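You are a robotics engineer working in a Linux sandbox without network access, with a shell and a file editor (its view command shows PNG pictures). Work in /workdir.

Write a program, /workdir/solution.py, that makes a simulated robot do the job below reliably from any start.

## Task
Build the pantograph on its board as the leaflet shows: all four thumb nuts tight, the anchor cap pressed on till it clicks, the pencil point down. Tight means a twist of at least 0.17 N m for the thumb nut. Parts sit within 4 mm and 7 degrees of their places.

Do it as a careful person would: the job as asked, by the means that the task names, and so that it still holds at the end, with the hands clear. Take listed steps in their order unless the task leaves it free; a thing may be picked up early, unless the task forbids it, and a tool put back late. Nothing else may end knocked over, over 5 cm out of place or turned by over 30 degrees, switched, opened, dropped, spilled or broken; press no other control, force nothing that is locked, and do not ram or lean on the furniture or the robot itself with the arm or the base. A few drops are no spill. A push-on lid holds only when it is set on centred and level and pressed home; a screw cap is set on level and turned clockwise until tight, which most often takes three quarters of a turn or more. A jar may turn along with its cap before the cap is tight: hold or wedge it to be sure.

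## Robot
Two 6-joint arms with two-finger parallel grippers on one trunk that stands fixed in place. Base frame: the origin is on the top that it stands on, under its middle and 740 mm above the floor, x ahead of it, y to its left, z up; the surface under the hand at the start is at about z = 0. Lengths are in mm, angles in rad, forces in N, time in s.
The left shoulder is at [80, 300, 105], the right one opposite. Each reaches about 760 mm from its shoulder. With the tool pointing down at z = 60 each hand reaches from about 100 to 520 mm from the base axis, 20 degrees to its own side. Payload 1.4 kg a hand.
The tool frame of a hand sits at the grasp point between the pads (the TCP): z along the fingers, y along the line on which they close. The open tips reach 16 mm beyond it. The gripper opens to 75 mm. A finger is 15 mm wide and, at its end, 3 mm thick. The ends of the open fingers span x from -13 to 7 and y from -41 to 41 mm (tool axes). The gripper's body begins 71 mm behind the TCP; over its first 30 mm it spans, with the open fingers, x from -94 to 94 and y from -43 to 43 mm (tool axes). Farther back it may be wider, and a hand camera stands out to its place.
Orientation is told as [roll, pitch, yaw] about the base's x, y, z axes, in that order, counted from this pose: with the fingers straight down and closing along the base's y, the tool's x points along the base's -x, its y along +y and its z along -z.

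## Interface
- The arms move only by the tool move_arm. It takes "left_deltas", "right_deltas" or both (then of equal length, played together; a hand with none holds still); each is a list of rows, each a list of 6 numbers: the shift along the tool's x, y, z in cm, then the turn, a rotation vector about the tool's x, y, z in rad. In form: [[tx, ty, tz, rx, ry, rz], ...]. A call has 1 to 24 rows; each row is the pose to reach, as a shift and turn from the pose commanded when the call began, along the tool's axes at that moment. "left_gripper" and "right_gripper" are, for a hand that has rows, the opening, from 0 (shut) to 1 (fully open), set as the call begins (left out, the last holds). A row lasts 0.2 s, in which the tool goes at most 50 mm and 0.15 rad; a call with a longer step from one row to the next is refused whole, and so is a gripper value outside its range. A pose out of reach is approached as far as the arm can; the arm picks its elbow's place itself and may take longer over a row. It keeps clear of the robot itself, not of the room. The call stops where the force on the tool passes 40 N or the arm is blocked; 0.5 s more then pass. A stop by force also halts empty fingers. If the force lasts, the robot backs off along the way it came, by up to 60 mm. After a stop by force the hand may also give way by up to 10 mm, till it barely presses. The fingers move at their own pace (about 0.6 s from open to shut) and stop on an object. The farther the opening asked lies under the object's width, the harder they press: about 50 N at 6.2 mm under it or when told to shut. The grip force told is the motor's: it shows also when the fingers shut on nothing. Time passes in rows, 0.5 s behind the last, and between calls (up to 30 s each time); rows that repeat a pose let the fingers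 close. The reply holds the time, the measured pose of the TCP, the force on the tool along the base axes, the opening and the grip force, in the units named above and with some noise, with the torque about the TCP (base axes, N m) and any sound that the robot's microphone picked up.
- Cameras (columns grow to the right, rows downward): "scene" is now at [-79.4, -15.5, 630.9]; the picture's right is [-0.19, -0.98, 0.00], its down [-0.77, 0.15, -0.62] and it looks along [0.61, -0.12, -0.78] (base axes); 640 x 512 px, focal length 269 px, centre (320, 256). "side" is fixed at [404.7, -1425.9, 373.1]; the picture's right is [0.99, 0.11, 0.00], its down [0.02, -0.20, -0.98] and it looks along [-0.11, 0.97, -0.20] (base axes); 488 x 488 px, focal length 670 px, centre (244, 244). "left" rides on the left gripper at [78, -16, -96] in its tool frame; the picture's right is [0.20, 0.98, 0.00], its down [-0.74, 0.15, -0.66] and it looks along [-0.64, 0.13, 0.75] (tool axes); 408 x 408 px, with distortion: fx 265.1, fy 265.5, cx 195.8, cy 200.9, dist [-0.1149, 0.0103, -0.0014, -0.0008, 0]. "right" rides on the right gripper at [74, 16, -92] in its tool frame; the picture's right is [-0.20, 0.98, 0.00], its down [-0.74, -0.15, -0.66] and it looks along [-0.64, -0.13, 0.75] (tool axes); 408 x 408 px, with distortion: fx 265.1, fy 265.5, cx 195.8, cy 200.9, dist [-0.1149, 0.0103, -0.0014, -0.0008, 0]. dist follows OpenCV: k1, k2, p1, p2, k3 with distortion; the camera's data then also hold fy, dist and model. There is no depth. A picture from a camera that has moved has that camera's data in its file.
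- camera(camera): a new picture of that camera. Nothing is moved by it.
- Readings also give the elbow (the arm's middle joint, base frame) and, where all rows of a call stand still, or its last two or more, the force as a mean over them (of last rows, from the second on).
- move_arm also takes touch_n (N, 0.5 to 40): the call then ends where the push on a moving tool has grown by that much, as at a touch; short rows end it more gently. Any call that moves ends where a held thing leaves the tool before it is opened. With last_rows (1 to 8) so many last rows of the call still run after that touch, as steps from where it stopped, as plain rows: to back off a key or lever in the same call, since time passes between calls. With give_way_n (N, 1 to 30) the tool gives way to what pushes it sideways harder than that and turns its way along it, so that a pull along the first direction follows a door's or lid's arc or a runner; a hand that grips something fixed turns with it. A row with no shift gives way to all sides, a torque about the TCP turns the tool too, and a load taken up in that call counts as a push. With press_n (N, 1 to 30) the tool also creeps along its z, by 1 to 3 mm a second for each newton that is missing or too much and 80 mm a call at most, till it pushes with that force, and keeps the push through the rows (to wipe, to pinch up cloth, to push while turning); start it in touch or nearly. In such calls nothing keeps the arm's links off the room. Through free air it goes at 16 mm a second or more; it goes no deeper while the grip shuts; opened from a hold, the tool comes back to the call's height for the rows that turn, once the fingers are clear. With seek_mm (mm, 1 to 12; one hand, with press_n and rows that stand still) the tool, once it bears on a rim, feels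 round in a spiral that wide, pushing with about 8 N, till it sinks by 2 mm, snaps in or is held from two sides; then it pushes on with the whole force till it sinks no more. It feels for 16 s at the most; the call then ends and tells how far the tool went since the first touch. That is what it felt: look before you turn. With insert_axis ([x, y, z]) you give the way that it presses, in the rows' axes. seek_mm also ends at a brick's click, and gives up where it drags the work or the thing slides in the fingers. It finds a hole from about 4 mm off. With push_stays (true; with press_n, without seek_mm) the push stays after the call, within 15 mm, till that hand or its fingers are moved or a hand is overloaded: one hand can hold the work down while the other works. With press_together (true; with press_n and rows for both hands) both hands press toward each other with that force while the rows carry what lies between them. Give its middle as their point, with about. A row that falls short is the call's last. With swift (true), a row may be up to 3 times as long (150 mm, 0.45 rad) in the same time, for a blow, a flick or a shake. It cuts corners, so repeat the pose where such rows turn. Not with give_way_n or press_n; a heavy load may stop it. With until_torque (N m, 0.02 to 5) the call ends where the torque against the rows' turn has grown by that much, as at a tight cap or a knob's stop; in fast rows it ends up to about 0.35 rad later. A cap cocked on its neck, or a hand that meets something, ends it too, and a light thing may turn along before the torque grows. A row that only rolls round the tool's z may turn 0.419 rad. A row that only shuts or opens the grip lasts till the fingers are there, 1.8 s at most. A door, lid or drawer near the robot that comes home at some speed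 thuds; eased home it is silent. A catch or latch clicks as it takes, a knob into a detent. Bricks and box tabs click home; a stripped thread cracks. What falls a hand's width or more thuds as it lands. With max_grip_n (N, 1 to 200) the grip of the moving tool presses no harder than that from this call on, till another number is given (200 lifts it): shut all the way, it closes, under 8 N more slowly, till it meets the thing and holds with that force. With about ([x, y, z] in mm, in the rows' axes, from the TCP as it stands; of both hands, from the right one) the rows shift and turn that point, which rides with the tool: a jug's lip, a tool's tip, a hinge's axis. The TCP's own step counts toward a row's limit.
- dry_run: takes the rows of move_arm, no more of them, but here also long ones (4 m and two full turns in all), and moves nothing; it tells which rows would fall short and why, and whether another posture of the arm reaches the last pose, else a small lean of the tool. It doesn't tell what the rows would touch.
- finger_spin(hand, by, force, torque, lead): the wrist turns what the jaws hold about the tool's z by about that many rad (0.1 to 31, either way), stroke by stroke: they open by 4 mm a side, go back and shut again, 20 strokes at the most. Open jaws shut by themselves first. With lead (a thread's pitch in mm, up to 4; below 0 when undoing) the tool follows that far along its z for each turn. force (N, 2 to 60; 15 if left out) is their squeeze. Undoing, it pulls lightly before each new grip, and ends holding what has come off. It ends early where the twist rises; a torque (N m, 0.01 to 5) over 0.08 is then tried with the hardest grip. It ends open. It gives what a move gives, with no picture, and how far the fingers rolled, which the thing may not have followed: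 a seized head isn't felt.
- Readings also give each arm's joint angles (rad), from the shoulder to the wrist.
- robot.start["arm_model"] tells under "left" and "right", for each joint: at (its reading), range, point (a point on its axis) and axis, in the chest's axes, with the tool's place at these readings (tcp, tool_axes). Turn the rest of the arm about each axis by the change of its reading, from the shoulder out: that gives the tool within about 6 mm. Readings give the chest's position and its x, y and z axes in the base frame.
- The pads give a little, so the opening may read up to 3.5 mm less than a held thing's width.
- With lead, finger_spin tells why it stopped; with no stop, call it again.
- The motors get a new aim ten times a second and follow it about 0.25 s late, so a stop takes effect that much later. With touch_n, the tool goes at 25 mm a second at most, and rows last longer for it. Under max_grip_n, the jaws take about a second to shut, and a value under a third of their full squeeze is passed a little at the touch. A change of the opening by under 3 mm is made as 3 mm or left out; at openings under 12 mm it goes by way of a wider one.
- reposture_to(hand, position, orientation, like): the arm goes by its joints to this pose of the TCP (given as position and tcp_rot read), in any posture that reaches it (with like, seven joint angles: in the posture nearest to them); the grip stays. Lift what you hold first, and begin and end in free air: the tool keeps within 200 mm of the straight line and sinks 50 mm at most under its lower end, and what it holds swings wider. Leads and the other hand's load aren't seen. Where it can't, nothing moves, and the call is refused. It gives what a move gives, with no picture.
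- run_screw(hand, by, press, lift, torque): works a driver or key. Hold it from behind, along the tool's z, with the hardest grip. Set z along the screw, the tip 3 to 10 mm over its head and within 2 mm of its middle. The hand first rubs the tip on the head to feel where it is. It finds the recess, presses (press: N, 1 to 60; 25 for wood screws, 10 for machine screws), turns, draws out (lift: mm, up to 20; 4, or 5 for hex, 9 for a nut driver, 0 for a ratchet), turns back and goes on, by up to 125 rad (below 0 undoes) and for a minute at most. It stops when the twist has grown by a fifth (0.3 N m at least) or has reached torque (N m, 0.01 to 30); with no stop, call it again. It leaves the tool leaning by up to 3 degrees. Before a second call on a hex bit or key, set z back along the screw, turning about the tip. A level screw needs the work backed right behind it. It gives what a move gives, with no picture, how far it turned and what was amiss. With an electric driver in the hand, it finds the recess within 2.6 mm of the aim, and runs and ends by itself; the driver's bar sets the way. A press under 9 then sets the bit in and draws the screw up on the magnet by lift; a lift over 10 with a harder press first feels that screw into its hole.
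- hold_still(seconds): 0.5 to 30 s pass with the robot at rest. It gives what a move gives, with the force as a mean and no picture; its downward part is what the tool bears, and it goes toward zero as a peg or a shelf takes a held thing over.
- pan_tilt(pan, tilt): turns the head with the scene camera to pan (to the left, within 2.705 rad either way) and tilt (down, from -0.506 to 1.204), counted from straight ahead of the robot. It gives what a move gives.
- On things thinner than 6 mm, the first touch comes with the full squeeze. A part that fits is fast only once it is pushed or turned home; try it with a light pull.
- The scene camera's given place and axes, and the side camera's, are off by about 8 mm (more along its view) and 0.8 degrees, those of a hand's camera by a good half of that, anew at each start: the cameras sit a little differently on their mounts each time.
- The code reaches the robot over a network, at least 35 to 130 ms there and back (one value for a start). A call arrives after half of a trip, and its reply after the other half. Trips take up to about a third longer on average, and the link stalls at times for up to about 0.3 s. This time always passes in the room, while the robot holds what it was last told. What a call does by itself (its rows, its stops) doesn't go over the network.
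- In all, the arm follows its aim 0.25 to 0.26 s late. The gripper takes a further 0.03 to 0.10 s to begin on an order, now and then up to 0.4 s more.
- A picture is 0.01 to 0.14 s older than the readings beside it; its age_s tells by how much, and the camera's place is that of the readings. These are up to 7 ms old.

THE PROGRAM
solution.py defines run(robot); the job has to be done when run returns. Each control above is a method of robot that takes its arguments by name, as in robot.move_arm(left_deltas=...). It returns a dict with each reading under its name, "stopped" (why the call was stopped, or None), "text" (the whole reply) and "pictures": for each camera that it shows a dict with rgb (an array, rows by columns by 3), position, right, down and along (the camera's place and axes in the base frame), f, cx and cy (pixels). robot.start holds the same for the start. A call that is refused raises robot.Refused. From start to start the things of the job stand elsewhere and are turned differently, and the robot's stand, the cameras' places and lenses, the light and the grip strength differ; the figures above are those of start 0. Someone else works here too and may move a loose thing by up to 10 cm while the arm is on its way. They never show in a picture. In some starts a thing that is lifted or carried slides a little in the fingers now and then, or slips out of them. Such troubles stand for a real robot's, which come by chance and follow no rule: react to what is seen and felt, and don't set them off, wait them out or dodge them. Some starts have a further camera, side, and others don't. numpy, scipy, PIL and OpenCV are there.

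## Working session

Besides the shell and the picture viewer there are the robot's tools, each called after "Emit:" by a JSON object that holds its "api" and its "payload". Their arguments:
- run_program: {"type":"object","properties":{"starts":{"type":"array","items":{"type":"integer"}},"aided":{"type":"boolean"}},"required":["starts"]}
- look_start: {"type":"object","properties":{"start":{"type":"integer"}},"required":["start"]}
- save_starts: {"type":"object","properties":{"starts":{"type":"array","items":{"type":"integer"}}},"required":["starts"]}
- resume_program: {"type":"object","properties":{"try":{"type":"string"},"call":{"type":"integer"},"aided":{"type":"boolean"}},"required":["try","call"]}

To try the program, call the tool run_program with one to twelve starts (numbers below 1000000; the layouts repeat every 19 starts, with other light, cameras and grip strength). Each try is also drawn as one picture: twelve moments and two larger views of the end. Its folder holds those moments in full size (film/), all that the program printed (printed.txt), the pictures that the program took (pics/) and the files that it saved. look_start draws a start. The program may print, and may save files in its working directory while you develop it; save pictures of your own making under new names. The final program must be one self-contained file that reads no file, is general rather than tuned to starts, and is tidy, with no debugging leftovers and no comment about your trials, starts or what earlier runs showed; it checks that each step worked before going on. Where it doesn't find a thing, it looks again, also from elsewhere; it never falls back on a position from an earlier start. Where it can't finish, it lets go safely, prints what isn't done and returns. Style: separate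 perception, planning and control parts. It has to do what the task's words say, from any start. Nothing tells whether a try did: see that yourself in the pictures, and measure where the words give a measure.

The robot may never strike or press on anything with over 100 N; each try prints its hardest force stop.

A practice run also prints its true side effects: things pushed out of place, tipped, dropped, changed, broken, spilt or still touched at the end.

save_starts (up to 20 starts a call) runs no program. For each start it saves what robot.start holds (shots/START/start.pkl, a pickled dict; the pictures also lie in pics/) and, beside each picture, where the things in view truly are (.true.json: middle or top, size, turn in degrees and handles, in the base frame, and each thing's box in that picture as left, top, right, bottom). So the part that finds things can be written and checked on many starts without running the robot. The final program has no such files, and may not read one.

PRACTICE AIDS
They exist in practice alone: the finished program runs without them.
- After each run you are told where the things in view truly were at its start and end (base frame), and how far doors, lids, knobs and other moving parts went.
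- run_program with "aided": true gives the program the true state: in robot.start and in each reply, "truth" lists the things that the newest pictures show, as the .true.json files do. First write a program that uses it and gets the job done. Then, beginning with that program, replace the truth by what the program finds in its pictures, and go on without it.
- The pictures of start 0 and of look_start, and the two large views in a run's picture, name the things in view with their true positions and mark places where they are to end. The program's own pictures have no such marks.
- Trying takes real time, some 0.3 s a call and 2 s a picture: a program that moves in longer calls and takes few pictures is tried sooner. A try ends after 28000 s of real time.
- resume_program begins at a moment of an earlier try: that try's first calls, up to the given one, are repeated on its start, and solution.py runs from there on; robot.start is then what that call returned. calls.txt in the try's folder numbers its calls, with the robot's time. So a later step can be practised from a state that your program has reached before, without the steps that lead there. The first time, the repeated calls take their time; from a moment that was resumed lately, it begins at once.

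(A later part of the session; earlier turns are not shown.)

Emit:
{"api": "run_program", "payload": {"starts": [212,221,223,225,216,210,227,218,214,226,211,236], "aided": true}}

```text
start 212: the program ran to its end; ended at 2489 s after 1208 calls; force stops 0; side effects: none; picture: runs/048_start212/film.png
truly, at the start (base frame, mm): pantograph board middle [280.0, 183.0, 23.0], turned -87.0 degrees; pivot middle [304.0, -69.0, 34.0], turned -96.0 degrees; pivot middle [409.0, -215.0, 21.0], turned 145.0 degrees; pivot middle [293.0, -180.0, 34.0], turned -96.0 degrees; tracer pivot middle [287.0, -236.0, 34.0], turned -96.0 degrees; plain long bar middle [369.0, 540.0, 30.0], turned -87.0 degrees; socket bar middle [313.0, 537.0, 37.0], turned -87.0 degrees; short bar middle [257.0, 533.0, 30.0], turned -87.0 degrees; short bar middle [202.0, 530.0, 30.0], turned -87.0 degrees; thick pencil middle [363.0, -188.0, 44.0], turned -96.0 degrees; thumb nut middle [238.0, -41.0, 25.0], turned 129.0 degrees; thumb nut middle [253.0, -167.0, 25.0], turned -90.0 degrees; thumb nut middle [349.0, -274.0, 25.0], turned -152.0 degrees; thumb nut middle [202.0, -273.0, 11.0], turned 179.0 degrees; anchor cap middle [250.0, -281.0, 9.0], turned 56.0 degrees; leaflet middle [546.0, 186.0, 133.0], turned -86.0 degrees
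truly, at the end (base frame, mm): pantograph board middle [280.0, 183.0, 23.0], turned -87.0 degrees; pivot middle [352.0, 187.0, 32.0], turned 26.0 degrees; pivot middle [288.0, 116.0, 32.0], turned 86.0 degrees; pivot middle [282.0, 250.0, 32.0], turned 27.0 degrees; tracer pivot middle [218.0, 180.0, 32.0], turned 146.0 degrees; plain long bar middle [282.0, 251.0, 33.0], turned 138.0 degrees; socket bar middle [288.0, 116.0, 48.0], turned -132.0 degrees; short bar middle [253.0, 148.0, 33.0], turned 138.0 degrees; short bar middle [250.0, 215.0, 41.0], turned -132.0 degrees; thick pencil middle [224.0, 47.0, 60.0], turned -45.0 degrees; thumb nut middle [352.0, 187.0, 52.0], turned -130.0 degrees; thumb nut middle [282.0, 250.0, 52.0], turned 128.0 degrees; thumb nut middle [288.0, 116.0, 52.0], turned -72.0 degrees; thumb nut middle [218.0, 180.0, 52.0], turned -129.0 degrees; anchor cap middle [211.0, 314.0, 46.0], turned -103.0 degrees; bar board middle [285.0, 535.0, 13.0], turned -87.0 degrees
143 DONE pivot in the left pocket 0
201 DONE pivot in the top pocket 0
297 NOT IN black pivot
316 DONE pivot in the right pocket 0
370 DONE pivot in the tracer pocket 0
444 DONE plain long bar from the anchor to the top place 0
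498 DONE short bar from the tracer to the right place 0
558 DONE socket bar from the top to the pencil place 0
608 DONE short bar from the left to the tracer place 0
1029 DONE thumb nut on the left pivot 0
1402 DONE thumb nut on the top pivot 0
1781 DONE thumb nut on the right pivot 0
2262 DONE thumb nut on the tracer pivot 0
2410 DONE anchor cap 0
2478 DONE pencil in its socket 0

start 221: the program ran to its end; ended at 2713 s after 1426 calls; force stops 0; side effects: none; picture: runs/048_start221/film.png
truly, at the start (base frame, mm): pantograph board middle [346.0, -67.0, 23.0], turned -90.0 degrees; pivot middle [356.0, -306.0, 34.0], turned -94.0 degrees; pivot middle [280.0, -520.0, 21.0], turned -69.0 degrees; pivot middle [348.0, -418.0, 34.0], turned -94.0 degrees; tracer pivot middle [345.0, -474.0, 34.0], turned -94.0 degrees; plain long bar middle [427.0, 270.0, 30.0], turned -80.0 degrees; socket bar middle [372.0, 261.0, 37.0], turned -80.0 degrees; short bar middle [317.0, 251.0, 30.0], turned -80.0 degrees; short bar middle [262.0, 242.0, 30.0], turned -80.0 degrees; thick pencil middle [419.0, -423.0, 44.0], turned -94.0 degrees; thumb nut middle [233.0, -303.0, 12.0], turned -92.0 degrees; thumb nut middle [250.0, -414.0, 25.0], turned 46.0 degrees; thumb nut middle [296.0, -475.0, 25.0], turned -70.0 degrees; anchor cap middle [394.0, -347.0, 27.0], turned 99.0 degrees; bar board middle [344.0, 256.0, 13.0], turned -80.0 degrees; blue drape middle [365.0, 513.0, 18.0], its own corners [[331.0, 526.0, 1.0], [266.0, 453.0, 19.0], [424.0, 501.0, 1.0], [385.0, 597.0, 1.0]], 28% lying open
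truly, at the end (base frame, mm): pantograph board middle [346.0, -67.0, 23.0], turned -90.0 degrees; pivot middle [352.0, -134.0, 32.0], turned -96.0 degrees; pivot middle [418.0, -67.0, 32.0], turned -95.0 degrees; tracer pivot middle [284.0, -67.0, 32.0], turned -36.0 degrees; plain long bar middle [351.0, 0.0, 33.0], turned -44.0 degrees; socket bar middle [351.0, -134.0, 48.0], turned -135.0 degrees; short bar middle [318.0, -101.0, 33.0], turned -45.0 degrees; short bar middle [318.0, -34.0, 41.0], turned -135.0 degrees; thick pencil middle [286.0, -202.0, 60.0], turned -51.0 degrees; thumb nut middle [284.0, -67.0, 52.0], turned -21.0 degrees; thumb nut middle [352.0, -134.0, 52.0], turned 28.0 degrees; thumb nut middle [418.0, -67.0, 52.0], turned 178.0 degrees; thumb nut middle [351.0, 0.0, 52.0], turned 84.0 degrees; anchor cap middle [283.0, 67.0, 46.0], turned -156.0 degrees; blue drape middle [365.0, 513.0, 18.0], its own corners [[331.0, 526.0, 1.0], [266.0, 453.0, 19.0], [424.0, 501.0, 1.0], [385.0, 597.0, 1.0]], 28% lying open; pivot board middle [345.0, -390.0, 20.0], turned -94.0 degrees
106 DONE pivot in the left pocket 0
153 DONE pivot in the top pocket 0
200 DONE pivot in the right pocket 0
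249 DONE pivot in the tracer pocket 0
316 DONE plain long bar from the anchor to the top place 0
368 DONE short bar from the tracer to the right place 0
479 DONE socket bar from the top to the pencil place 0
546 DONE short bar from the left to the tracer place 0
950 DONE thumb nut on the left pivot 0
1355 DONE thumb nut on the top pivot 0
1801 DONE thumb nut on the right pivot 0
2510 DONE thumb nut on the tracer pivot 0
2632 DONE anchor cap 0
2704 DONE pencil in its socket 0

start 223: the program ran to its end; ended at 2855 s after 1552 calls; force stops 0; side effects: none; picture: runs/048_start223/film.png
truly, at the start (base frame, mm): pantograph board middle [301.0, 25.0, 23.0], turned -93.0 degrees; pivot middle [316.0, -200.0, 34.0], turned -87.0 degrees; pivot middle [450.0, -350.0, 21.0], turned -38.0 degrees; pivot middle [267.0, -420.0, 21.0], turned -161.0 degrees; tracer pivot middle [387.0, -414.0, 21.0], turned 17.0 degrees; plain long bar middle [378.0, 371.0, 30.0], turned -87.0 degrees; socket bar middle [322.0, 369.0, 37.0], turned -87.0 degrees; short bar middle [266.0, 366.0, 30.0], turned -87.0 degrees; short bar middle [210.0, 364.0, 30.0], turned -87.0 degrees; thick pencil middle [391.0, -309.0, 44.0], turned -87.0 degrees; thumb nut middle [194.0, -201.0, 12.0], turned -87.0 degrees; thumb nut middle [201.0, -397.0, 11.0], turned -45.0 degrees; thumb nut middle [256.0, -277.0, 25.0], turned 25.0 degrees; thumb nut middle [382.0, -266.0, 25.0], turned -88.0 degrees; anchor cap middle [345.0, -365.0, 27.0], turned 112.0 degrees; pivot board middle [315.0, -284.0, 20.0], turned -87.0 degrees
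truly, at the end (base frame, mm): pantograph board middle [301.0, 25.0, 23.0], turned -93.0 degrees; pivot middle [309.0, 92.0, 32.0], turned -99.0 degrees; pivot middle [303.0, -42.0, 32.0], turned 21.0 degrees; pivot middle [373.0, 22.0, 32.0], turned 22.0 degrees; tracer pivot middle [239.0, 28.0, 32.0], turned 82.0 degrees; plain long bar middle [309.0, 92.0, 33.0], turned 133.0 degrees; socket bar middle [303.0, -42.0, 48.0], turned -138.0 degrees; short bar middle [271.0, -7.0, 33.0], turned 132.0 degrees; short bar middle [274.0, 60.0, 41.0], turned 42.0 degrees; thick pencil middle [233.0, -105.0, 60.0], turned -48.0 degrees; thumb nut middle [239.0, 28.0, 52.0], turned 130.0 degrees; thumb nut middle [303.0, -42.0, 52.0], turned 50.0 degrees; thumb nut middle [373.0, 22.0, 52.0], turned 168.0 degrees; thumb nut middle [309.0, 92.0, 52.0], turned -33.0 degrees; anchor cap middle [245.0, 163.0, 46.0], turned -116.0 degrees; blue drape middle [315.0, 613.0, 18.0], its own corners [[281.0, 626.0, 1.0], [216.0, 553.0, 19.0], [374.0, 601.0, 1.0], [335.0, 697.0, 1.0]], 28% lying open
114 NOT IN black pivot
137 NOT IN black pivot
157 NOT IN black pivot
178 NOT IN black pivot
202 NOT IN black pivot
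215 NOT IN black pivot
219 SETBACK the black pivot does not go in
273 SETBACK the black pivot is no longer where it was
335 DONE pivot in the left pocket 2
408 DONE pivot in the top pocket 0
499 DONE pivot in the right pocket 0
547 DONE pivot in the tracer pocket 0
614 DONE plain long bar from the anchor to the top place 0
666 DONE short bar from the tracer to the right place 0
715 DONE socket bar from the top to the pencil place 0
780 DONE short bar from the left to the tracer place 0
822 SETBACK the thumb nut is no longer where it was
1208 DONE thumb nut on the left pivot 1
1634 DONE thumb nut on the top pivot 0
2074 DONE thumb nut on the right pivot 0
2650 DONE thumb nut on the tracer pivot 0
2777 DONE anchor cap 0
2845 DONE pencil in its socket 0

start 225: the program ran to its end; ended at 2533 s after 1315 calls; force stops 0; side effects: none; picture: runs/048_start225/film.png
truly, at the start (base frame, mm): pantograph board middle [286.0, -16.0, 23.0], turned -88.0 degrees; pivot middle [259.0, -265.0, 34.0], turned -90.0 degrees; pivot middle [376.0, -320.0, 21.0], turned -43.0 degrees; pivot middle [259.0, -377.0, 34.0], turned -90.0 degrees; tracer pivot middle [260.0, -433.0, 34.0], turned -90.0 degrees; plain long bar middle [340.0, 298.0, 30.0], turned -94.0 degrees; socket bar middle [284.0, 302.0, 37.0], turned -94.0 degrees; short bar middle [228.0, 307.0, 30.0], turned -94.0 degrees; short bar middle [172.0, 311.0, 30.0], turned -94.0 degrees; thick pencil middle [330.0, -377.0, 44.0], turned -90.0 degrees; thumb nut middle [302.0, -238.0, 25.0], turned 140.0 degrees; thumb nut middle [223.0, -349.0, 25.0], turned 91.0 degrees; thumb nut middle [376.0, -365.0, 9.0], turned -82.0 degrees; thumb nut middle [222.0, -484.0, 7.0], turned -166.0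 degrees; anchor cap middle [316.0, -538.0, 9.0], turned -119.0 degrees; bar board middle [256.0, 305.0, 13.0], turned -94.0 degrees
truly, at the end (base frame, mm): pantograph board middle [286.0, -15.0, 23.0], turned -88.0 degrees; pivot middle [293.0, -82.0, 32.0], turned -94.0 degrees; pivot middle [358.0, -13.0, 32.0], turned -34.0 degrees; pivot middle [288.0, 52.0, 32.0], turned -93.0 degrees; tracer pivot middle [224.0, -18.0, 32.0], turned 26.0 degrees; plain long bar middle [288.0, 52.0, 33.0], turned 137.0 degrees; socket bar middle [293.0, -82.0, 48.0], turned -133.0 degrees; short bar middle [259.0, -50.0, 33.0], turned 137.0 degrees; short bar middle [256.0, 17.0, 41.0], turned -133.0 degrees; thick pencil middle [229.0, -151.0, 60.0], turned -29.0 degrees; thumb nut middle [288.0, 52.0, 52.0], turned -111.0 degrees; thumb nut middle [224.0, -18.0, 52.0], turned -87.0 degrees; thumb nut middle [293.0, -82.0, 52.0], turned 10.0 degrees; thumb nut middle [358.0, -13.0, 52.0], turned 37.0 degrees; anchor cap middle [219.0, 116.0, 46.0], turned 17.0 degrees; blue drape middle [265.0, 563.0, 18.0], its own corners [[231.0, 576.0, 1.0], [166.0, 503.0, 19.0], [324.0, 551.0, 1.0], [285.0, 647.0, 1.0]], 28% lying open
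115 DONE pivot in the left pocket 0
182 DONE pivot in the top pocket 0
265 DONE pivot in the right pocket 0
313 DONE pivot in the tracer pocket 0
377 DONE plain long bar from the anchor to the top place 0
443 DONE short bar from the tracer to the right place 0
493 DONE socket bar from the top to the pencil place 0
536 SETBACK no clear way for the right hand
694 DONE short bar from the left to the tracer place 1
1110 DONE thumb nut on the left pivot 0
1510 DONE thumb nut on the top pivot 0
1933 DONE thumb nut on the right pivot 0
2324 DONE thumb nut on the tracer pivot 0
2457 DONE anchor cap 0
2524 DONE pencil in its socket 0

start 216: the program ran to its end; ended at 3826 s after 2094 calls; force stops 0; side effects: none; picture: runs/048_start216/film.png
truly, at the start (base frame, mm): pantograph board middle [312.0, -22.0, 23.0], turned -93.0 degrees; pivot middle [330.0, -251.0, 34.0], turned -90.0 degrees; pivot middle [450.0, -433.0, 21.0], turned 37.0 degrees; pivot middle [330.0, -363.0, 34.0], turned -90.0 degrees; tracer pivot middle [323.0, -465.0, 21.0], turned -166.0 degrees; plain long bar middle [381.0, 326.0, 30.0], turned -86.0 degrees; socket bar middle [325.0, 322.0, 37.0], turned -86.0 degrees; short bar middle [269.0, 319.0, 30.0], turned -86.0 degrees; short bar middle [213.0, 315.0, 30.0], turned -86.0 degrees; thick pencil middle [401.0, -364.0, 44.0], turned -90.0 degrees; thumb nut middle [289.0, -263.0, 25.0], turned 20.0 degrees; thumb nut middle [228.0, -324.0, 25.0], turned -88.0 degrees; thumb nut middle [351.0, -310.0, 25.0], turned -148.0 degrees; thumb nut middle [387.0, -452.0, 25.0], turned 59.0 degrees; anchor cap middle [403.0, -399.0, 27.0], turned 140.0 degrees; pivot board middle [325.0, -335.0, 20.0], turned -90.0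 degrees
truly, at the end (base frame, mm): pantograph board middle [311.0, -22.0, 23.0], turned -93.0 degrees; pivot middle [384.0, -25.0, 32.0], turned -98.0 degrees; pivot middle [314.0, -90.0, 32.0], turned 142.0 degrees; pivot middle [320.0, 45.0, 32.0], turned 22.0 degrees; tracer pivot middle [249.0, -20.0, 32.0], turned -99.0 degrees; plain long bar middle [314.0, -90.0, 41.0], turned -137.0 degrees; socket bar middle [320.0, 45.0, 40.0], turned 133.0 degrees; short bar middle [282.0, -55.0, 33.0], turned 133.0 degrees; short bar middle [285.0, 13.0, 41.0], turned -137.0 degrees; thick pencil middle [401.0, -364.0, 44.0], turned -90.0 degrees; thumb nut middle [384.0, -25.0, 52.0], turned 130.0 degrees; thumb nut middle [250.0, -20.0, 52.0], turned -26.0 degrees; thumb nut middle [314.0, -90.0, 52.0], turned -71.0 degrees; thumb nut middle [320.0, 45.0, 52.0], turned -169.0 degrees; anchor cap middle [110.0, 100.0, 9.0], turned 109.0 degrees; blue drape middle [315.0, 563.0, 18.0], its own corners [[281.0, 576.0, 1.0], [216.0, 503.0, 19.0], [374.0, 551.0, 1.0], [335.0, 647.0, 1.0]], 28% lying open
106 DONE pivot in the left pocket 0
156 DONE pivot in the top pocket 0
241 DONE pivot in the right pocket 0
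297 DONE pivot in the tracer pocket 0
359 DONE plain long bar from the anchor to the top place 0
422 DONE short bar from the tracer to the right place 0
586 SETBACK the socket bar is no longer where it was
754 SETBACK the socket bar is no longer where it was
806 SETBACK the socket bar is no longer where it was
863 SETBACK the socket bar is no longer where it was
1170 SETBACK the socket bar is not found
1249 DONE socket bar from the top to the pencil place 5
1304 DONE short bar from the left to the tracer place 0
1710 DONE thumb nut on the left pivot 0
2092 DONE thumb nut on the top pivot 0
2466 DONE thumb nut on the right pivot 0
2864 DONE thumb nut on the tracer pivot 0
2990 NOT IN anchor cap
3003 NOT IN anchor cap
3016 NOT IN anchor cap
3028 NOT IN anchor cap
3039 NOT IN anchor cap
3058 NOT IN anchor cap
3060 SETBACK the anchor cap does not go in
3112 NOT IN anchor cap
3123 NOT IN anchor cap
3136 NOT IN anchor cap
3151 NOT IN anchor cap
3164 NOT IN anchor cap
3177 NOT IN anchor cap
3179 SETBACK the anchor cap does not go in
3233 NOT IN anchor cap
3247 NOT IN anchor cap
3261 NOT IN anchor cap
3272 NOT IN anchor cap
3287 NOT IN anchor cap
3299 NOT IN anchor cap
3302 SETBACK the anchor cap does not go in
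3359 NOT IN anchor cap
3371 NOT IN anchor cap
3383 NOT IN anchor cap
3402 NOT IN anchor cap
3414 NOT IN anchor cap
3430 NOT IN anchor cap
3432 SETBACK the anchor cap does not go in
3489 NOT IN anchor cap
3503 NOT IN anchor cap
3517 NOT IN anchor cap
3535 NOT IN anchor cap
3550 NOT IN anchor cap
3565 NOT IN anchor cap
3567 SETBACK the anchor cap does not go in
3618 NOT IN anchor cap
3635 NOT IN anchor cap
3648 NOT IN anchor cap
3659 NOT IN anchor cap
3674 NOT IN anchor cap
3686 NOT IN anchor cap
3688 SETBACK the anchor cap does not go in
3741 NOT IN anchor cap
3752 NOT IN anchor cap
3764 NOT IN anchor cap
3775 NOT IN anchor cap
3788 NOT IN anchor cap
3800 NOT IN anchor cap
3802 SETBACK the anchor cap does not go in
Stopped: the anchor cap does not go in.
Not done: the socket bar from the top to the pencil place.
Not done: the anchor cap.
Not done: the pencil in its socket.

start 210: the program ran to its end; ended at 2607 s after 1337 calls; force stops 0; side effects: none; picture: runs/048_start210/film.png
truly, at the start (base frame, mm): pantograph board middle [308.0, 78.0, 23.0], turned -85.0 degrees; pivot middle [205.0, -164.0, 21.0], turned 120.0 degrees; pivot middle [330.0, -207.0, 34.0], turned -90.0 degrees; pivot middle [449.0, -206.0, 21.0], turned 113.0 degrees; tracer pivot middle [360.0, -371.0, 21.0], turned -146.0 degrees; plain long bar middle [358.0, 426.0, 30.0], turned -81.0 degrees; socket bar middle [303.0, 418.0, 37.0], turned -81.0 degrees; short bar middle [247.0, 409.0, 30.0], turned -81.0 degrees; short bar middle [192.0, 401.0, 30.0], turned -81.0 degrees; thick pencil middle [401.0, -264.0, 44.0], turned -90.0 degrees; thumb nut middle [363.0, -169.0, 25.0], turned -20.0 degrees; thumb nut middle [255.0, -207.0, 25.0], turned -90.0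 degrees; thumb nut middle [294.0, -297.0, 25.0], turned 95.0 degrees; thumb nut middle [414.0, -362.0, 12.0], turned -179.0 degrees; anchor cap middle [208.0, -361.0, 9.0], turned -47.0 degrees; bar board middle [275.0, 413.0, 13.0], turned -81.0 degrees
truly, at the end (base frame, mm): pantograph board middle [308.0, 78.0, 23.0], turned -85.0 degrees; pivot middle [319.0, 11.0, 32.0], turned 88.0 degrees; pivot middle [307.0, 145.0, 32.0], turned 149.0 degrees; pivot middle [380.0, 84.0, 32.0], turned 89.0 degrees; tracer pivot middle [246.0, 72.0, 32.0], turned -151.0 degrees; plain long bar middle [307.0, 145.0, 33.0], turned 140.0 degrees; socket bar middle [318.0, 12.0, 48.0], turned -130.0 degrees; short bar middle [283.0, 42.0, 33.0], turned 139.0 degrees; short bar middle [276.0, 108.0, 41.0], turned 49.0 degrees; thick pencil middle [257.0, -60.0, 60.0], turned -59.0 degrees; thumb nut middle [319.0, 11.0, 52.0], turned 81.0 degrees; thumb nut middle [380.0, 84.0, 52.0], turned 0.0 degrees; thumb nut middle [307.0, 145.0, 52.0], turned 164.0 degrees; thumb nut middle [246.0, 72.0, 52.0], turned 79.0 degrees; anchor cap middle [235.0, 206.0, 46.0], turned 57.0 degrees; blue drape middle [315.0, 663.0, 18.0], its own corners [[281.0, 676.0, 1.0], [216.0, 603.0, 19.0], [374.0, 651.0, 1.0], [335.0, 747.0, 1.0]], 28% lying open
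101 DONE pivot in the left pocket 0
157 DONE pivot in the top pocket 0
237 DONE pivot in the right pocket 0
291 DONE pivot in the tracer pocket 0
356 DONE plain long bar from the anchor to the top place 0
414 DONE short bar from the tracer to the right place 0
459 DONE socket bar from the top to the pencil place 0
531 DONE short bar from the left to the tracer place 0
942 DONE thumb nut on the left pivot 0
1353 DONE thumb nut on the top pivot 0
1746 DONE thumb nut on the right pivot 0
2183 DONE thumb nut on the tracer pivot 0
2209 SETBACK the right arm has fallen short
2530 DONE anchor cap 1
2596 DONE pencil in its socket 0

start 227: the program ran to its end; ended at 2318 s after 1216 calls; force stops 0; side effects: none; picture: runs/048_start227/film.png
truly, at the start (base frame, mm): pantograph board middle [327.0, 18.0, 23.0], turned -90.0 degrees; pivot middle [380.0, -201.0, 34.0], turned -90.0 degrees; pivot middle [253.0, -396.0, 21.0], turned -158.0 degrees; pivot middle [499.0, -237.0, 21.0], turned 162.0 degrees; tracer pivot middle [380.0, -369.0, 34.0], turned -90.0 degrees; plain long bar middle [431.0, 362.0, 30.0], turned -78.0 degrees; socket bar middle [376.0, 350.0, 37.0], turned -78.0 degrees; short bar middle [321.0, 338.0, 30.0], turned -78.0 degrees; short bar middle [266.0, 326.0, 30.0], turned -78.0 degrees; thick pencil middle [451.0, -314.0, 44.0], turned -90.0 degrees; thumb nut middle [297.0, -226.0, 25.0], turned 15.0 degrees; thumb nut middle [425.0, -400.0, 25.0], turned 26.0 degrees; thumb nut middle [292.0, -312.0, 26.0], turned -172.0 degrees; thumb nut middle [483.0, -381.0, 25.0], turned -113.0 degrees; anchor cap middle [376.0, -323.0, 27.0], turned 141.0 degrees; pivot board middle [375.0, -285.0, 20.0], turned -90.0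 degrees
truly, at the end (base frame, mm): pantograph board middle [327.0, 18.0, 23.0], turned -90.0 degrees; pivot middle [332.0, -49.0, 32.0], turned -36.0 degrees; pivot middle [399.0, 19.0, 32.0], turned 25.0 degrees; pivot middle [332.0, 85.0, 32.0], turned -156.0 degrees; tracer pivot middle [265.0, 18.0, 32.0], turned -36.0 degrees; plain long bar middle [332.0, 85.0, 33.0], turned -45.0 degrees; socket bar middle [333.0, -49.0, 48.0], turned -135.0 degrees; short bar middle [299.0, 52.0, 41.0], turned -135.0 degrees; short bar middle [299.0, -15.0, 33.0], turned -45.0 degrees; thick pencil middle [267.0, -116.0, 60.0], turned -46.0 degrees; thumb nut middle [332.0, 85.0, 52.0], turned 37.0 degrees; thumb nut middle [332.0, -49.0, 52.0], turned 116.0 degrees; thumb nut middle [265.0, 18.0, 52.0], turned -121.0 degrees; thumb nut middle [399.0, 19.0, 52.0], turned -48.0 degrees; anchor cap middle [264.0, 152.0, 46.0], turned -55.0 degrees; blue drape middle [365.0, 613.0, 18.0], its own corners [[331.0, 626.0, 1.0], [266.0, 553.0, 19.0], [424.0, 601.0, 1.0], [385.0, 697.0, 1.0]], 28% lying open
101 DONE pivot in the left pocket 0
155 NOT IN black pivot
167 NOT IN black pivot
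185 DONE pivot in the top pocket 0
232 DONE pivot in the right pocket 0
281 DONE pivot in the tracer pocket 0
341 DONE plain long bar from the anchor to the top place 0
402 DONE short bar from the tracer to the right place 0
458 DONE socket bar from the top to the pencil place 0
512 DONE short bar from the left to the tracer place 0
918 DONE thumb nut on the left pivot 0
1328 DONE thumb nut on the top pivot 0
1724 DONE thumb nut on the right pivot 0
1742 SETBACK the thumb nut is no longer where it was
2112 DONE thumb nut on the tracer pivot 1
2239 DONE anchor cap 0
2307 DONE pencil in its socket 0

start 218: the program ran to its end; ended at 2472 s after 1261 calls; force stops 0; side effects: none; picture: runs/048_start218/film.png
truly, at the start (base frame, mm): pantograph board middle [329.0, 131.0, 23.0], turned -89.0 degrees; pivot middle [385.0, -93.0, 34.0], turned -91.0 degrees; pivot middle [384.0, -149.0, 34.0], turned -91.0 degrees; pivot middle [435.0, -312.0, 21.0], turned -115.0 degrees; tracer pivot middle [480.0, -319.0, 21.0], turned 111.0 degrees; plain long bar middle [427.0, 490.0, 30.0], turned -81.0 degrees; socket bar middle [372.0, 481.0, 37.0], turned -81.0 degrees; short bar middle [317.0, 472.0, 30.0], turned -81.0 degrees; short bar middle [262.0, 463.0, 30.0], turned -81.0 degrees; thick pencil middle [453.0, -207.0, 44.0], turned -91.0 degrees; thumb nut middle [426.0, -109.0, 25.0], turned 55.0 degrees; thumb nut middle [256.0, -287.0, 11.0], turned -119.0 degrees; thumb nut middle [377.0, -308.0, 11.0], turned 87.0 degrees; thumb nut middle [477.0, -269.0, 25.0], turned -110.0 degrees; anchor cap middle [302.0, -214.0, 27.0], turned -160.0 degrees; bar board middle [345.0, 476.0, 13.0], turned -81.0 degrees
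truly, at the end (base frame, mm): pantograph board middle [329.0, 132.0, 23.0], turned -89.0 degrees; pivot middle [333.0, 199.0, 32.0], turned 85.0 degrees; pivot middle [335.0, 64.0, 32.0], turned -155.0 degrees; pivot middle [401.0, 133.0, 32.0], turned -95.0 degrees; tracer pivot middle [267.0, 131.0, 32.0], turned 25.0 degrees; plain long bar middle [334.0, 199.0, 33.0], turned 136.0 degrees; socket bar middle [335.0, 65.0, 48.0], turned -134.0 degrees; short bar middle [300.0, 165.0, 41.0], turned -134.0 degrees; short bar middle [301.0, 98.0, 33.0], turned 136.0 degrees; thick pencil middle [270.0, -3.0, 60.0], turned -32.0 degrees; thumb nut middle [335.0, 64.0, 52.0], turned 143.0 degrees; thumb nut middle [267.0, 131.0, 52.0], turned 22.0 degrees; thumb nut middle [401.0, 133.0, 52.0], turned -44.0 degrees; thumb nut middle [333.0, 199.0, 52.0], turned 104.0 degrees; anchor cap middle [265.0, 265.0, 46.0], turned -72.0 degrees; bar board middle [345.0, 476.0, 13.0], turned -81.0 degrees
124 DONE pivot in the left pocket 0
203 DONE pivot in the top pocket 0
248 DONE pivot in the right pocket 0
302 DONE pivot in the tracer pocket 0
372 DONE plain long bar from the anchor to the top place 0
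430 DONE short bar from the tracer to the right place 0
479 DONE socket bar from the top to the pencil place 0
532 DONE short bar from the left to the tracer place 0
971 DONE thumb nut on the left pivot 0
1427 DONE thumb nut on the top pivot 0
1814 DONE thumb nut on the right pivot 0
2252 DONE thumb nut on the tracer pivot 0
2380 DONE anchor cap 0
2462 DONE pencil in its socket 0

start 214: the program ran to its end; ended at 2416 s after 1212 calls; force stops 0; side effects: none; picture: runs/048_start214/film.png
truly, at the start (base frame, mm): pantograph board middle [376.0, 142.0, 23.0], turned -91.0 degrees; pivot middle [380.0, -101.0, 34.0], turned -90.0 degrees; pivot middle [497.0, -220.0, 21.0], turned -39.0 degrees; pivot middle [339.0, -315.0, 21.0], turned 30.0 degrees; tracer pivot middle [380.0, -269.0, 34.0], turned -90.0 degrees; plain long bar middle [420.0, 475.0, 30.0], turned -92.0 degrees; socket bar middle [364.0, 477.0, 37.0], turned -92.0 degrees; short bar middle [308.0, 479.0, 30.0], turned -92.0 degrees; short bar middle [252.0, 480.0, 30.0], turned -92.0 degrees; thick pencil middle [451.0, -214.0, 44.0], turned -90.0 degrees; thumb nut middle [283.0, -89.0, 25.0], turned -32.0 degrees; thumb nut middle [388.0, -179.0, 25.0], turned -95.0 degrees; thumb nut middle [443.0, -90.0, 25.0], turned -146.0 degrees; thumb nut middle [483.0, -273.0, 25.0], turned -147.0 degrees; anchor cap middle [317.0, -205.0, 27.0], turned 39.0 degrees; bar board middle [336.0, 478.0, 13.0], turned -92.0 degrees
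truly, at the end (base frame, mm): pantograph board middle [376.0, 142.0, 23.0], turned -91.0 degrees; pivot middle [382.0, 209.0, 32.0], turned -97.0 degrees; pivot middle [380.0, 75.0, 32.0], turned -158.0 degrees; pivot middle [448.0, 141.0, 32.0], turned -97.0 degrees; tracer pivot middle [314.0, 143.0, 32.0], turned -98.0 degrees; plain long bar middle [382.0, 209.0, 33.0], turned 134.0 degrees; socket bar middle [379.0, 75.0, 48.0], turned -136.0 degrees; short bar middle [348.0, 176.0, 41.0], turned -136.0 degrees; short bar middle [346.0, 109.0, 33.0], turned 134.0 degrees; thick pencil middle [312.0, 10.0, 60.0], turned -48.0 degrees; thumb nut middle [448.0, 141.0, 52.0], turned -13.0 degrees; thumb nut middle [380.0, 75.0, 52.0], turned -48.0 degrees; thumb nut middle [382.0, 209.0, 52.0], turned -63.0 degrees; thumb nut middle [314.0, 143.0, 52.0], turned -83.0 degrees; anchor cap middle [316.0, 278.0, 46.0], turned -171.0 degrees; bar board middle [336.0, 478.0, 13.0], turned -92.0 degrees
121 DONE pivot in the left pocket 0
245 DONE pivot in the top pocket 0
333 DONE pivot in the right pocket 0
392 DONE pivot in the tracer pocket 0
469 DONE plain long bar from the anchor to the top place 0
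519 DONE short bar from the tracer to the right place 0
571 DONE socket bar from the top to the pencil place 0
621 DONE short bar from the left to the tracer place 0
1021 DONE thumb nut on the left pivot 0
1413 DONE thumb nut on the top pivot 0
1818 DONE thumb nut on the right pivot 0
2214 DONE thumb nut on the tracer pivot 0
2340 DONE anchor cap 0
2406 DONE pencil in its socket 0

start 226: the program ran to its end; ended at 2482 s after 1301 calls; force stops 0; side effects: none; picture: runs/048_start226/film.png
truly, at the start (base frame, mm): pantograph board middle [384.0, -16.0, 23.0], turned -90.0 degrees; pivot middle [241.0, -250.0, 21.0], turned 88.0 degrees; pivot middle [492.0, -278.0, 21.0], turned -157.0 degrees; pivot middle [366.0, -349.0, 34.0], turned -90.0 degrees; tracer pivot middle [366.0, -405.0, 34.0], turned -90.0 degrees; plain long bar middle [431.0, 339.0, 30.0], turned -73.0 degrees; socket bar middle [377.0, 322.0, 37.0], turned -73.0 degrees; short bar middle [324.0, 306.0, 30.0], turned -73.0 degrees; short bar middle [270.0, 290.0, 30.0], turned -73.0 degrees; thick pencil middle [437.0, -349.0, 44.0], turned -90.0 degrees; thumb nut middle [382.0, -231.0, 25.0], turned 75.0 degrees; thumb nut middle [280.0, -465.0, 7.0], turned -43.0 degrees; thumb nut middle [492.0, -393.0, 7.0], turned 83.0 degrees; thumb nut middle [376.0, -290.0, 25.0], turned -55.0 degrees; anchor cap middle [486.0, -244.0, 9.0], turned 96.0 degrees; bar board middle [350.0, 314.0, 13.0], turned -73.0 degrees
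truly, at the end (base frame, mm): pantograph board middle [384.0, -16.0, 23.0], turned -90.0 degrees; pivot middle [456.0, -16.0, 32.0], turned -156.0 degrees; pivot middle [389.0, 51.0, 32.0], turned -156.0 degrees; pivot middle [389.0, -83.0, 32.0], turned -96.0 degrees; tracer pivot middle [322.0, -16.0, 32.0], turned -36.0 degrees; plain long bar middle [389.0, 52.0, 33.0], turned -45.0 degrees; socket bar middle [389.0, -83.0, 48.0], turned -135.0 degrees; short bar middle [355.0, 18.0, 41.0], turned 45.0 degrees; short bar middle [356.0, -49.0, 33.0], turned -45.0 degrees; thick pencil middle [322.0, -150.0, 60.0], turned -49.0 degrees; thumb nut middle [322.0, -16.0, 52.0], turned -179.0 degrees; thumb nut middle [389.0, -83.0, 52.0], turned 127.0 degrees; thumb nut middle [456.0, -16.0, 52.0], turned 124.0 degrees; thumb nut middle [389.0, 51.0, 52.0], turned 8.0 degrees; anchor cap middle [322.0, 119.0, 46.0], turned -144.0 degrees; blue drape middle [365.0, 563.0, 18.0], its own corners [[331.0, 576.0, 1.0], [266.0, 503.0, 19.0], [424.0, 551.0, 1.0], [385.0, 647.0, 1.0]], 28% lying open
115 DONE pivot in the left pocket 0
207 NOT IN black pivot
218 NOT IN black pivot
241 DONE pivot in the top pocket 0
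295 DONE pivot in the right pocket 0
351 DONE pivot in the tracer pocket 0
407 DONE plain long bar from the anchor to the top place 0
462 DONE short bar from the tracer to the right place 0
584 DONE socket bar from the top to the pencil place 0
645 DONE short bar from the left to the tracer place 0
1057 DONE thumb nut on the left pivot 0
1546 DONE thumb nut on the top pivot 0
1908 DONE thumb nut on the right pivot 0
2278 DONE thumb nut on the tracer pivot 0
2402 DONE anchor cap 0
2472 DONE pencil in its socket 0

start 211: the program ran to its end; ended at 2635 s after 1320 calls; force stops 0; side effects: none; picture: runs/048_start211/film.png
truly, at the start (base frame, mm): pantograph board middle [326.0, 139.0, 23.0], turned -90.0 degrees; pivot middle [307.0, -121.0, 34.0], turned -100.0 degrees; pivot middle [297.0, -177.0, 34.0], turned -100.0 degrees; pivot middle [448.0, -208.0, 21.0], turned 86.0 degrees; tracer pivot middle [450.0, -255.0, 21.0], turned 115.0 degrees; plain long bar middle [408.0, 462.0, 30.0], turned -95.0 degrees; socket bar middle [353.0, 467.0, 37.0], turned -95.0 degrees; short bar middle [297.0, 472.0, 30.0], turned -95.0 degrees; short bar middle [241.0, 476.0, 30.0], turned -95.0 degrees; thick pencil middle [357.0, -245.0, 44.0], turned -100.0 degrees; thumb nut middle [197.0, -93.0, 25.0], turned 173.0 degrees; thumb nut middle [354.0, -142.0, 25.0], turned 137.0 degrees; thumb nut middle [343.0, -349.0, 12.0], turned -10.0 degrees; thumb nut middle [262.0, -283.0, 25.0], turned -56.0 degrees; anchor cap middle [467.0, -181.0, 9.0], turned 51.0 degrees; bar board middle [325.0, 469.0, 13.0], turned -95.0 degrees
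truly, at the end (base frame, mm): pantograph board middle [326.0, 139.0, 23.0], turned -90.0 degrees; pivot middle [398.0, 140.0, 32.0], turned -36.0 degrees; pivot middle [330.0, 207.0, 32.0], turned -35.0 degrees; pivot middle [331.0, 72.0, 32.0], turned 24.0 degrees; tracer pivot middle [264.0, 139.0, 32.0], turned 144.0 degrees; plain long bar middle [331.0, 207.0, 33.0], turned 136.0 degrees; socket bar middle [331.0, 73.0, 48.0], turned -135.0 degrees; short bar middle [298.0, 173.0, 41.0], turned -135.0 degrees; short bar middle [298.0, 106.0, 33.0], turned 136.0 degrees; thick pencil middle [265.0, 6.0, 60.0], turned -48.0 degrees; thumb nut middle [332.0, 72.0, 52.0], turned -64.0 degrees; thumb nut middle [398.0, 140.0, 52.0], turned -106.0 degrees; thumb nut middle [264.0, 139.0, 52.0], turned -129.0 degrees; thumb nut middle [330.0, 207.0, 52.0], turned 150.0 degrees; anchor cap middle [263.0, 273.0, 46.0], turned 114.0 degrees; blue drape middle [315.0, 713.0, 18.0], its own corners [[281.0, 726.0, 1.0], [216.0, 653.0, 19.0], [374.0, 701.0, 1.0], [335.0, 797.0, 1.0]], 28% lying open
133 DONE pivot in the left pocket 0
224 DONE pivot in the top pocket 0
283 DONE pivot in the right pocket 0
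335 DONE pivot in the tracer pocket 0
404 DONE plain long bar from the anchor to the top place 0
461 DONE short bar from the tracer to the right place 0
518 DONE socket bar from the top to the pencil place 0
568 DONE short bar from the left to the tracer place 0
1014 DONE thumb nut on the left pivot 0
1450 DONE thumb nut on the top pivot 0
1839 DONE thumb nut on the right pivot 0
2290 DONE thumb nut on the tracer pivot 0
2558 DONE anchor cap 0
2624 DONE pencil in its socket 0

start 236: the program ran to its end; ended at 2525 s after 1300 calls; force stops 0; side effects: none; picture: runs/048_start236/film.png
truly, at the start (base frame, mm): pantograph board middle [356.0, 82.0, 23.0], turned -87.0 degrees; pivot middle [380.0, -151.0, 34.0], turned -90.0 degrees; pivot middle [380.0, -207.0, 34.0], turned -90.0 degrees; pivot middle [500.0, -271.0, 21.0], turned 109.0 degrees; tracer pivot middle [426.0, -366.0, 21.0], turned 155.0 degrees; plain long bar middle [448.0, 427.0, 30.0], turned -86.0 degrees; socket bar middle [392.0, 423.0, 37.0], turned -86.0 degrees; short bar middle [337.0, 419.0, 30.0], turned -86.0 degrees; short bar middle [281.0, 416.0, 30.0], turned -86.0 degrees; thick pencil middle [451.0, -264.0, 44.0], turned -90.0 degrees; thumb nut middle [228.0, -132.0, 7.0], turned 119.0 degrees; thumb nut middle [283.0, -344.0, 25.0], turned 172.0 degrees; thumb nut middle [304.0, -207.0, 25.0], turned -172.0 degrees; thumb nut middle [497.0, -350.0, 10.0], turned 171.0 degrees; anchor cap middle [478.0, -204.0, 27.0], turned -176.0 degrees; pivot board middle [375.0, -235.0, 20.0], turned -90.0 degrees
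truly, at the end (base frame, mm): pantograph board middle [356.0, 82.0, 23.0], turned -87.0 degrees; pivot middle [428.0, 87.0, 32.0], turned -32.0 degrees; pivot middle [357.0, 150.0, 32.0], turned -33.0 degrees; pivot middle [365.0, 16.0, 32.0], turned 147.0 degrees; tracer pivot middle [294.0, 78.0, 32.0], turned -33.0 degrees; plain long bar middle [357.0, 149.0, 33.0], turned 139.0 degrees; socket bar middle [365.0, 15.0, 48.0], turned -132.0 degrees; short bar middle [326.0, 114.0, 41.0], turned -131.0 degrees; short bar middle [330.0, 47.0, 33.0], turned 138.0 degrees; thick pencil middle [302.0, -55.0, 60.0], turned -33.0 degrees; thumb nut middle [365.0, 15.0, 52.0], turned 147.0 degrees; thumb nut middle [357.0, 150.0, 52.0], turned -18.0 degrees; thumb nut middle [428.0, 87.0, 52.0], turned -101.0 degrees; thumb nut middle [294.0, 78.0, 52.0], turned -63.0 degrees; anchor cap middle [286.0, 213.0, 46.0], turned 5.0 degrees; blue drape middle [365.0, 663.0, 18.0], its own corners [[331.0, 676.0, 1.0], [266.0, 603.0, 19.0], [424.0, 651.0, 1.0], [385.0, 747.0, 1.0]], 28% lying open
101 DONE pivot in the left pocket 0
186 DONE pivot in the top pocket 0
246 DONE pivot in the right pocket 0
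304 DONE pivot in the tracer pocket 0
378 DONE plain long bar from the anchor to the top place 0
431 DONE short bar from the tracer to the right place 0
479 DONE socket bar from the top to the pencil place 0
526 DONE short bar from the left to the tracer place 0
958 DONE thumb nut on the left pivot 0
1369 DONE thumb nut on the top pivot 0
1919 DONE thumb nut on the right pivot 0
2312 DONE thumb nut on the tracer pivot 0
2447 DONE anchor cap 0
2515 DONE pencil in its socket 0
```

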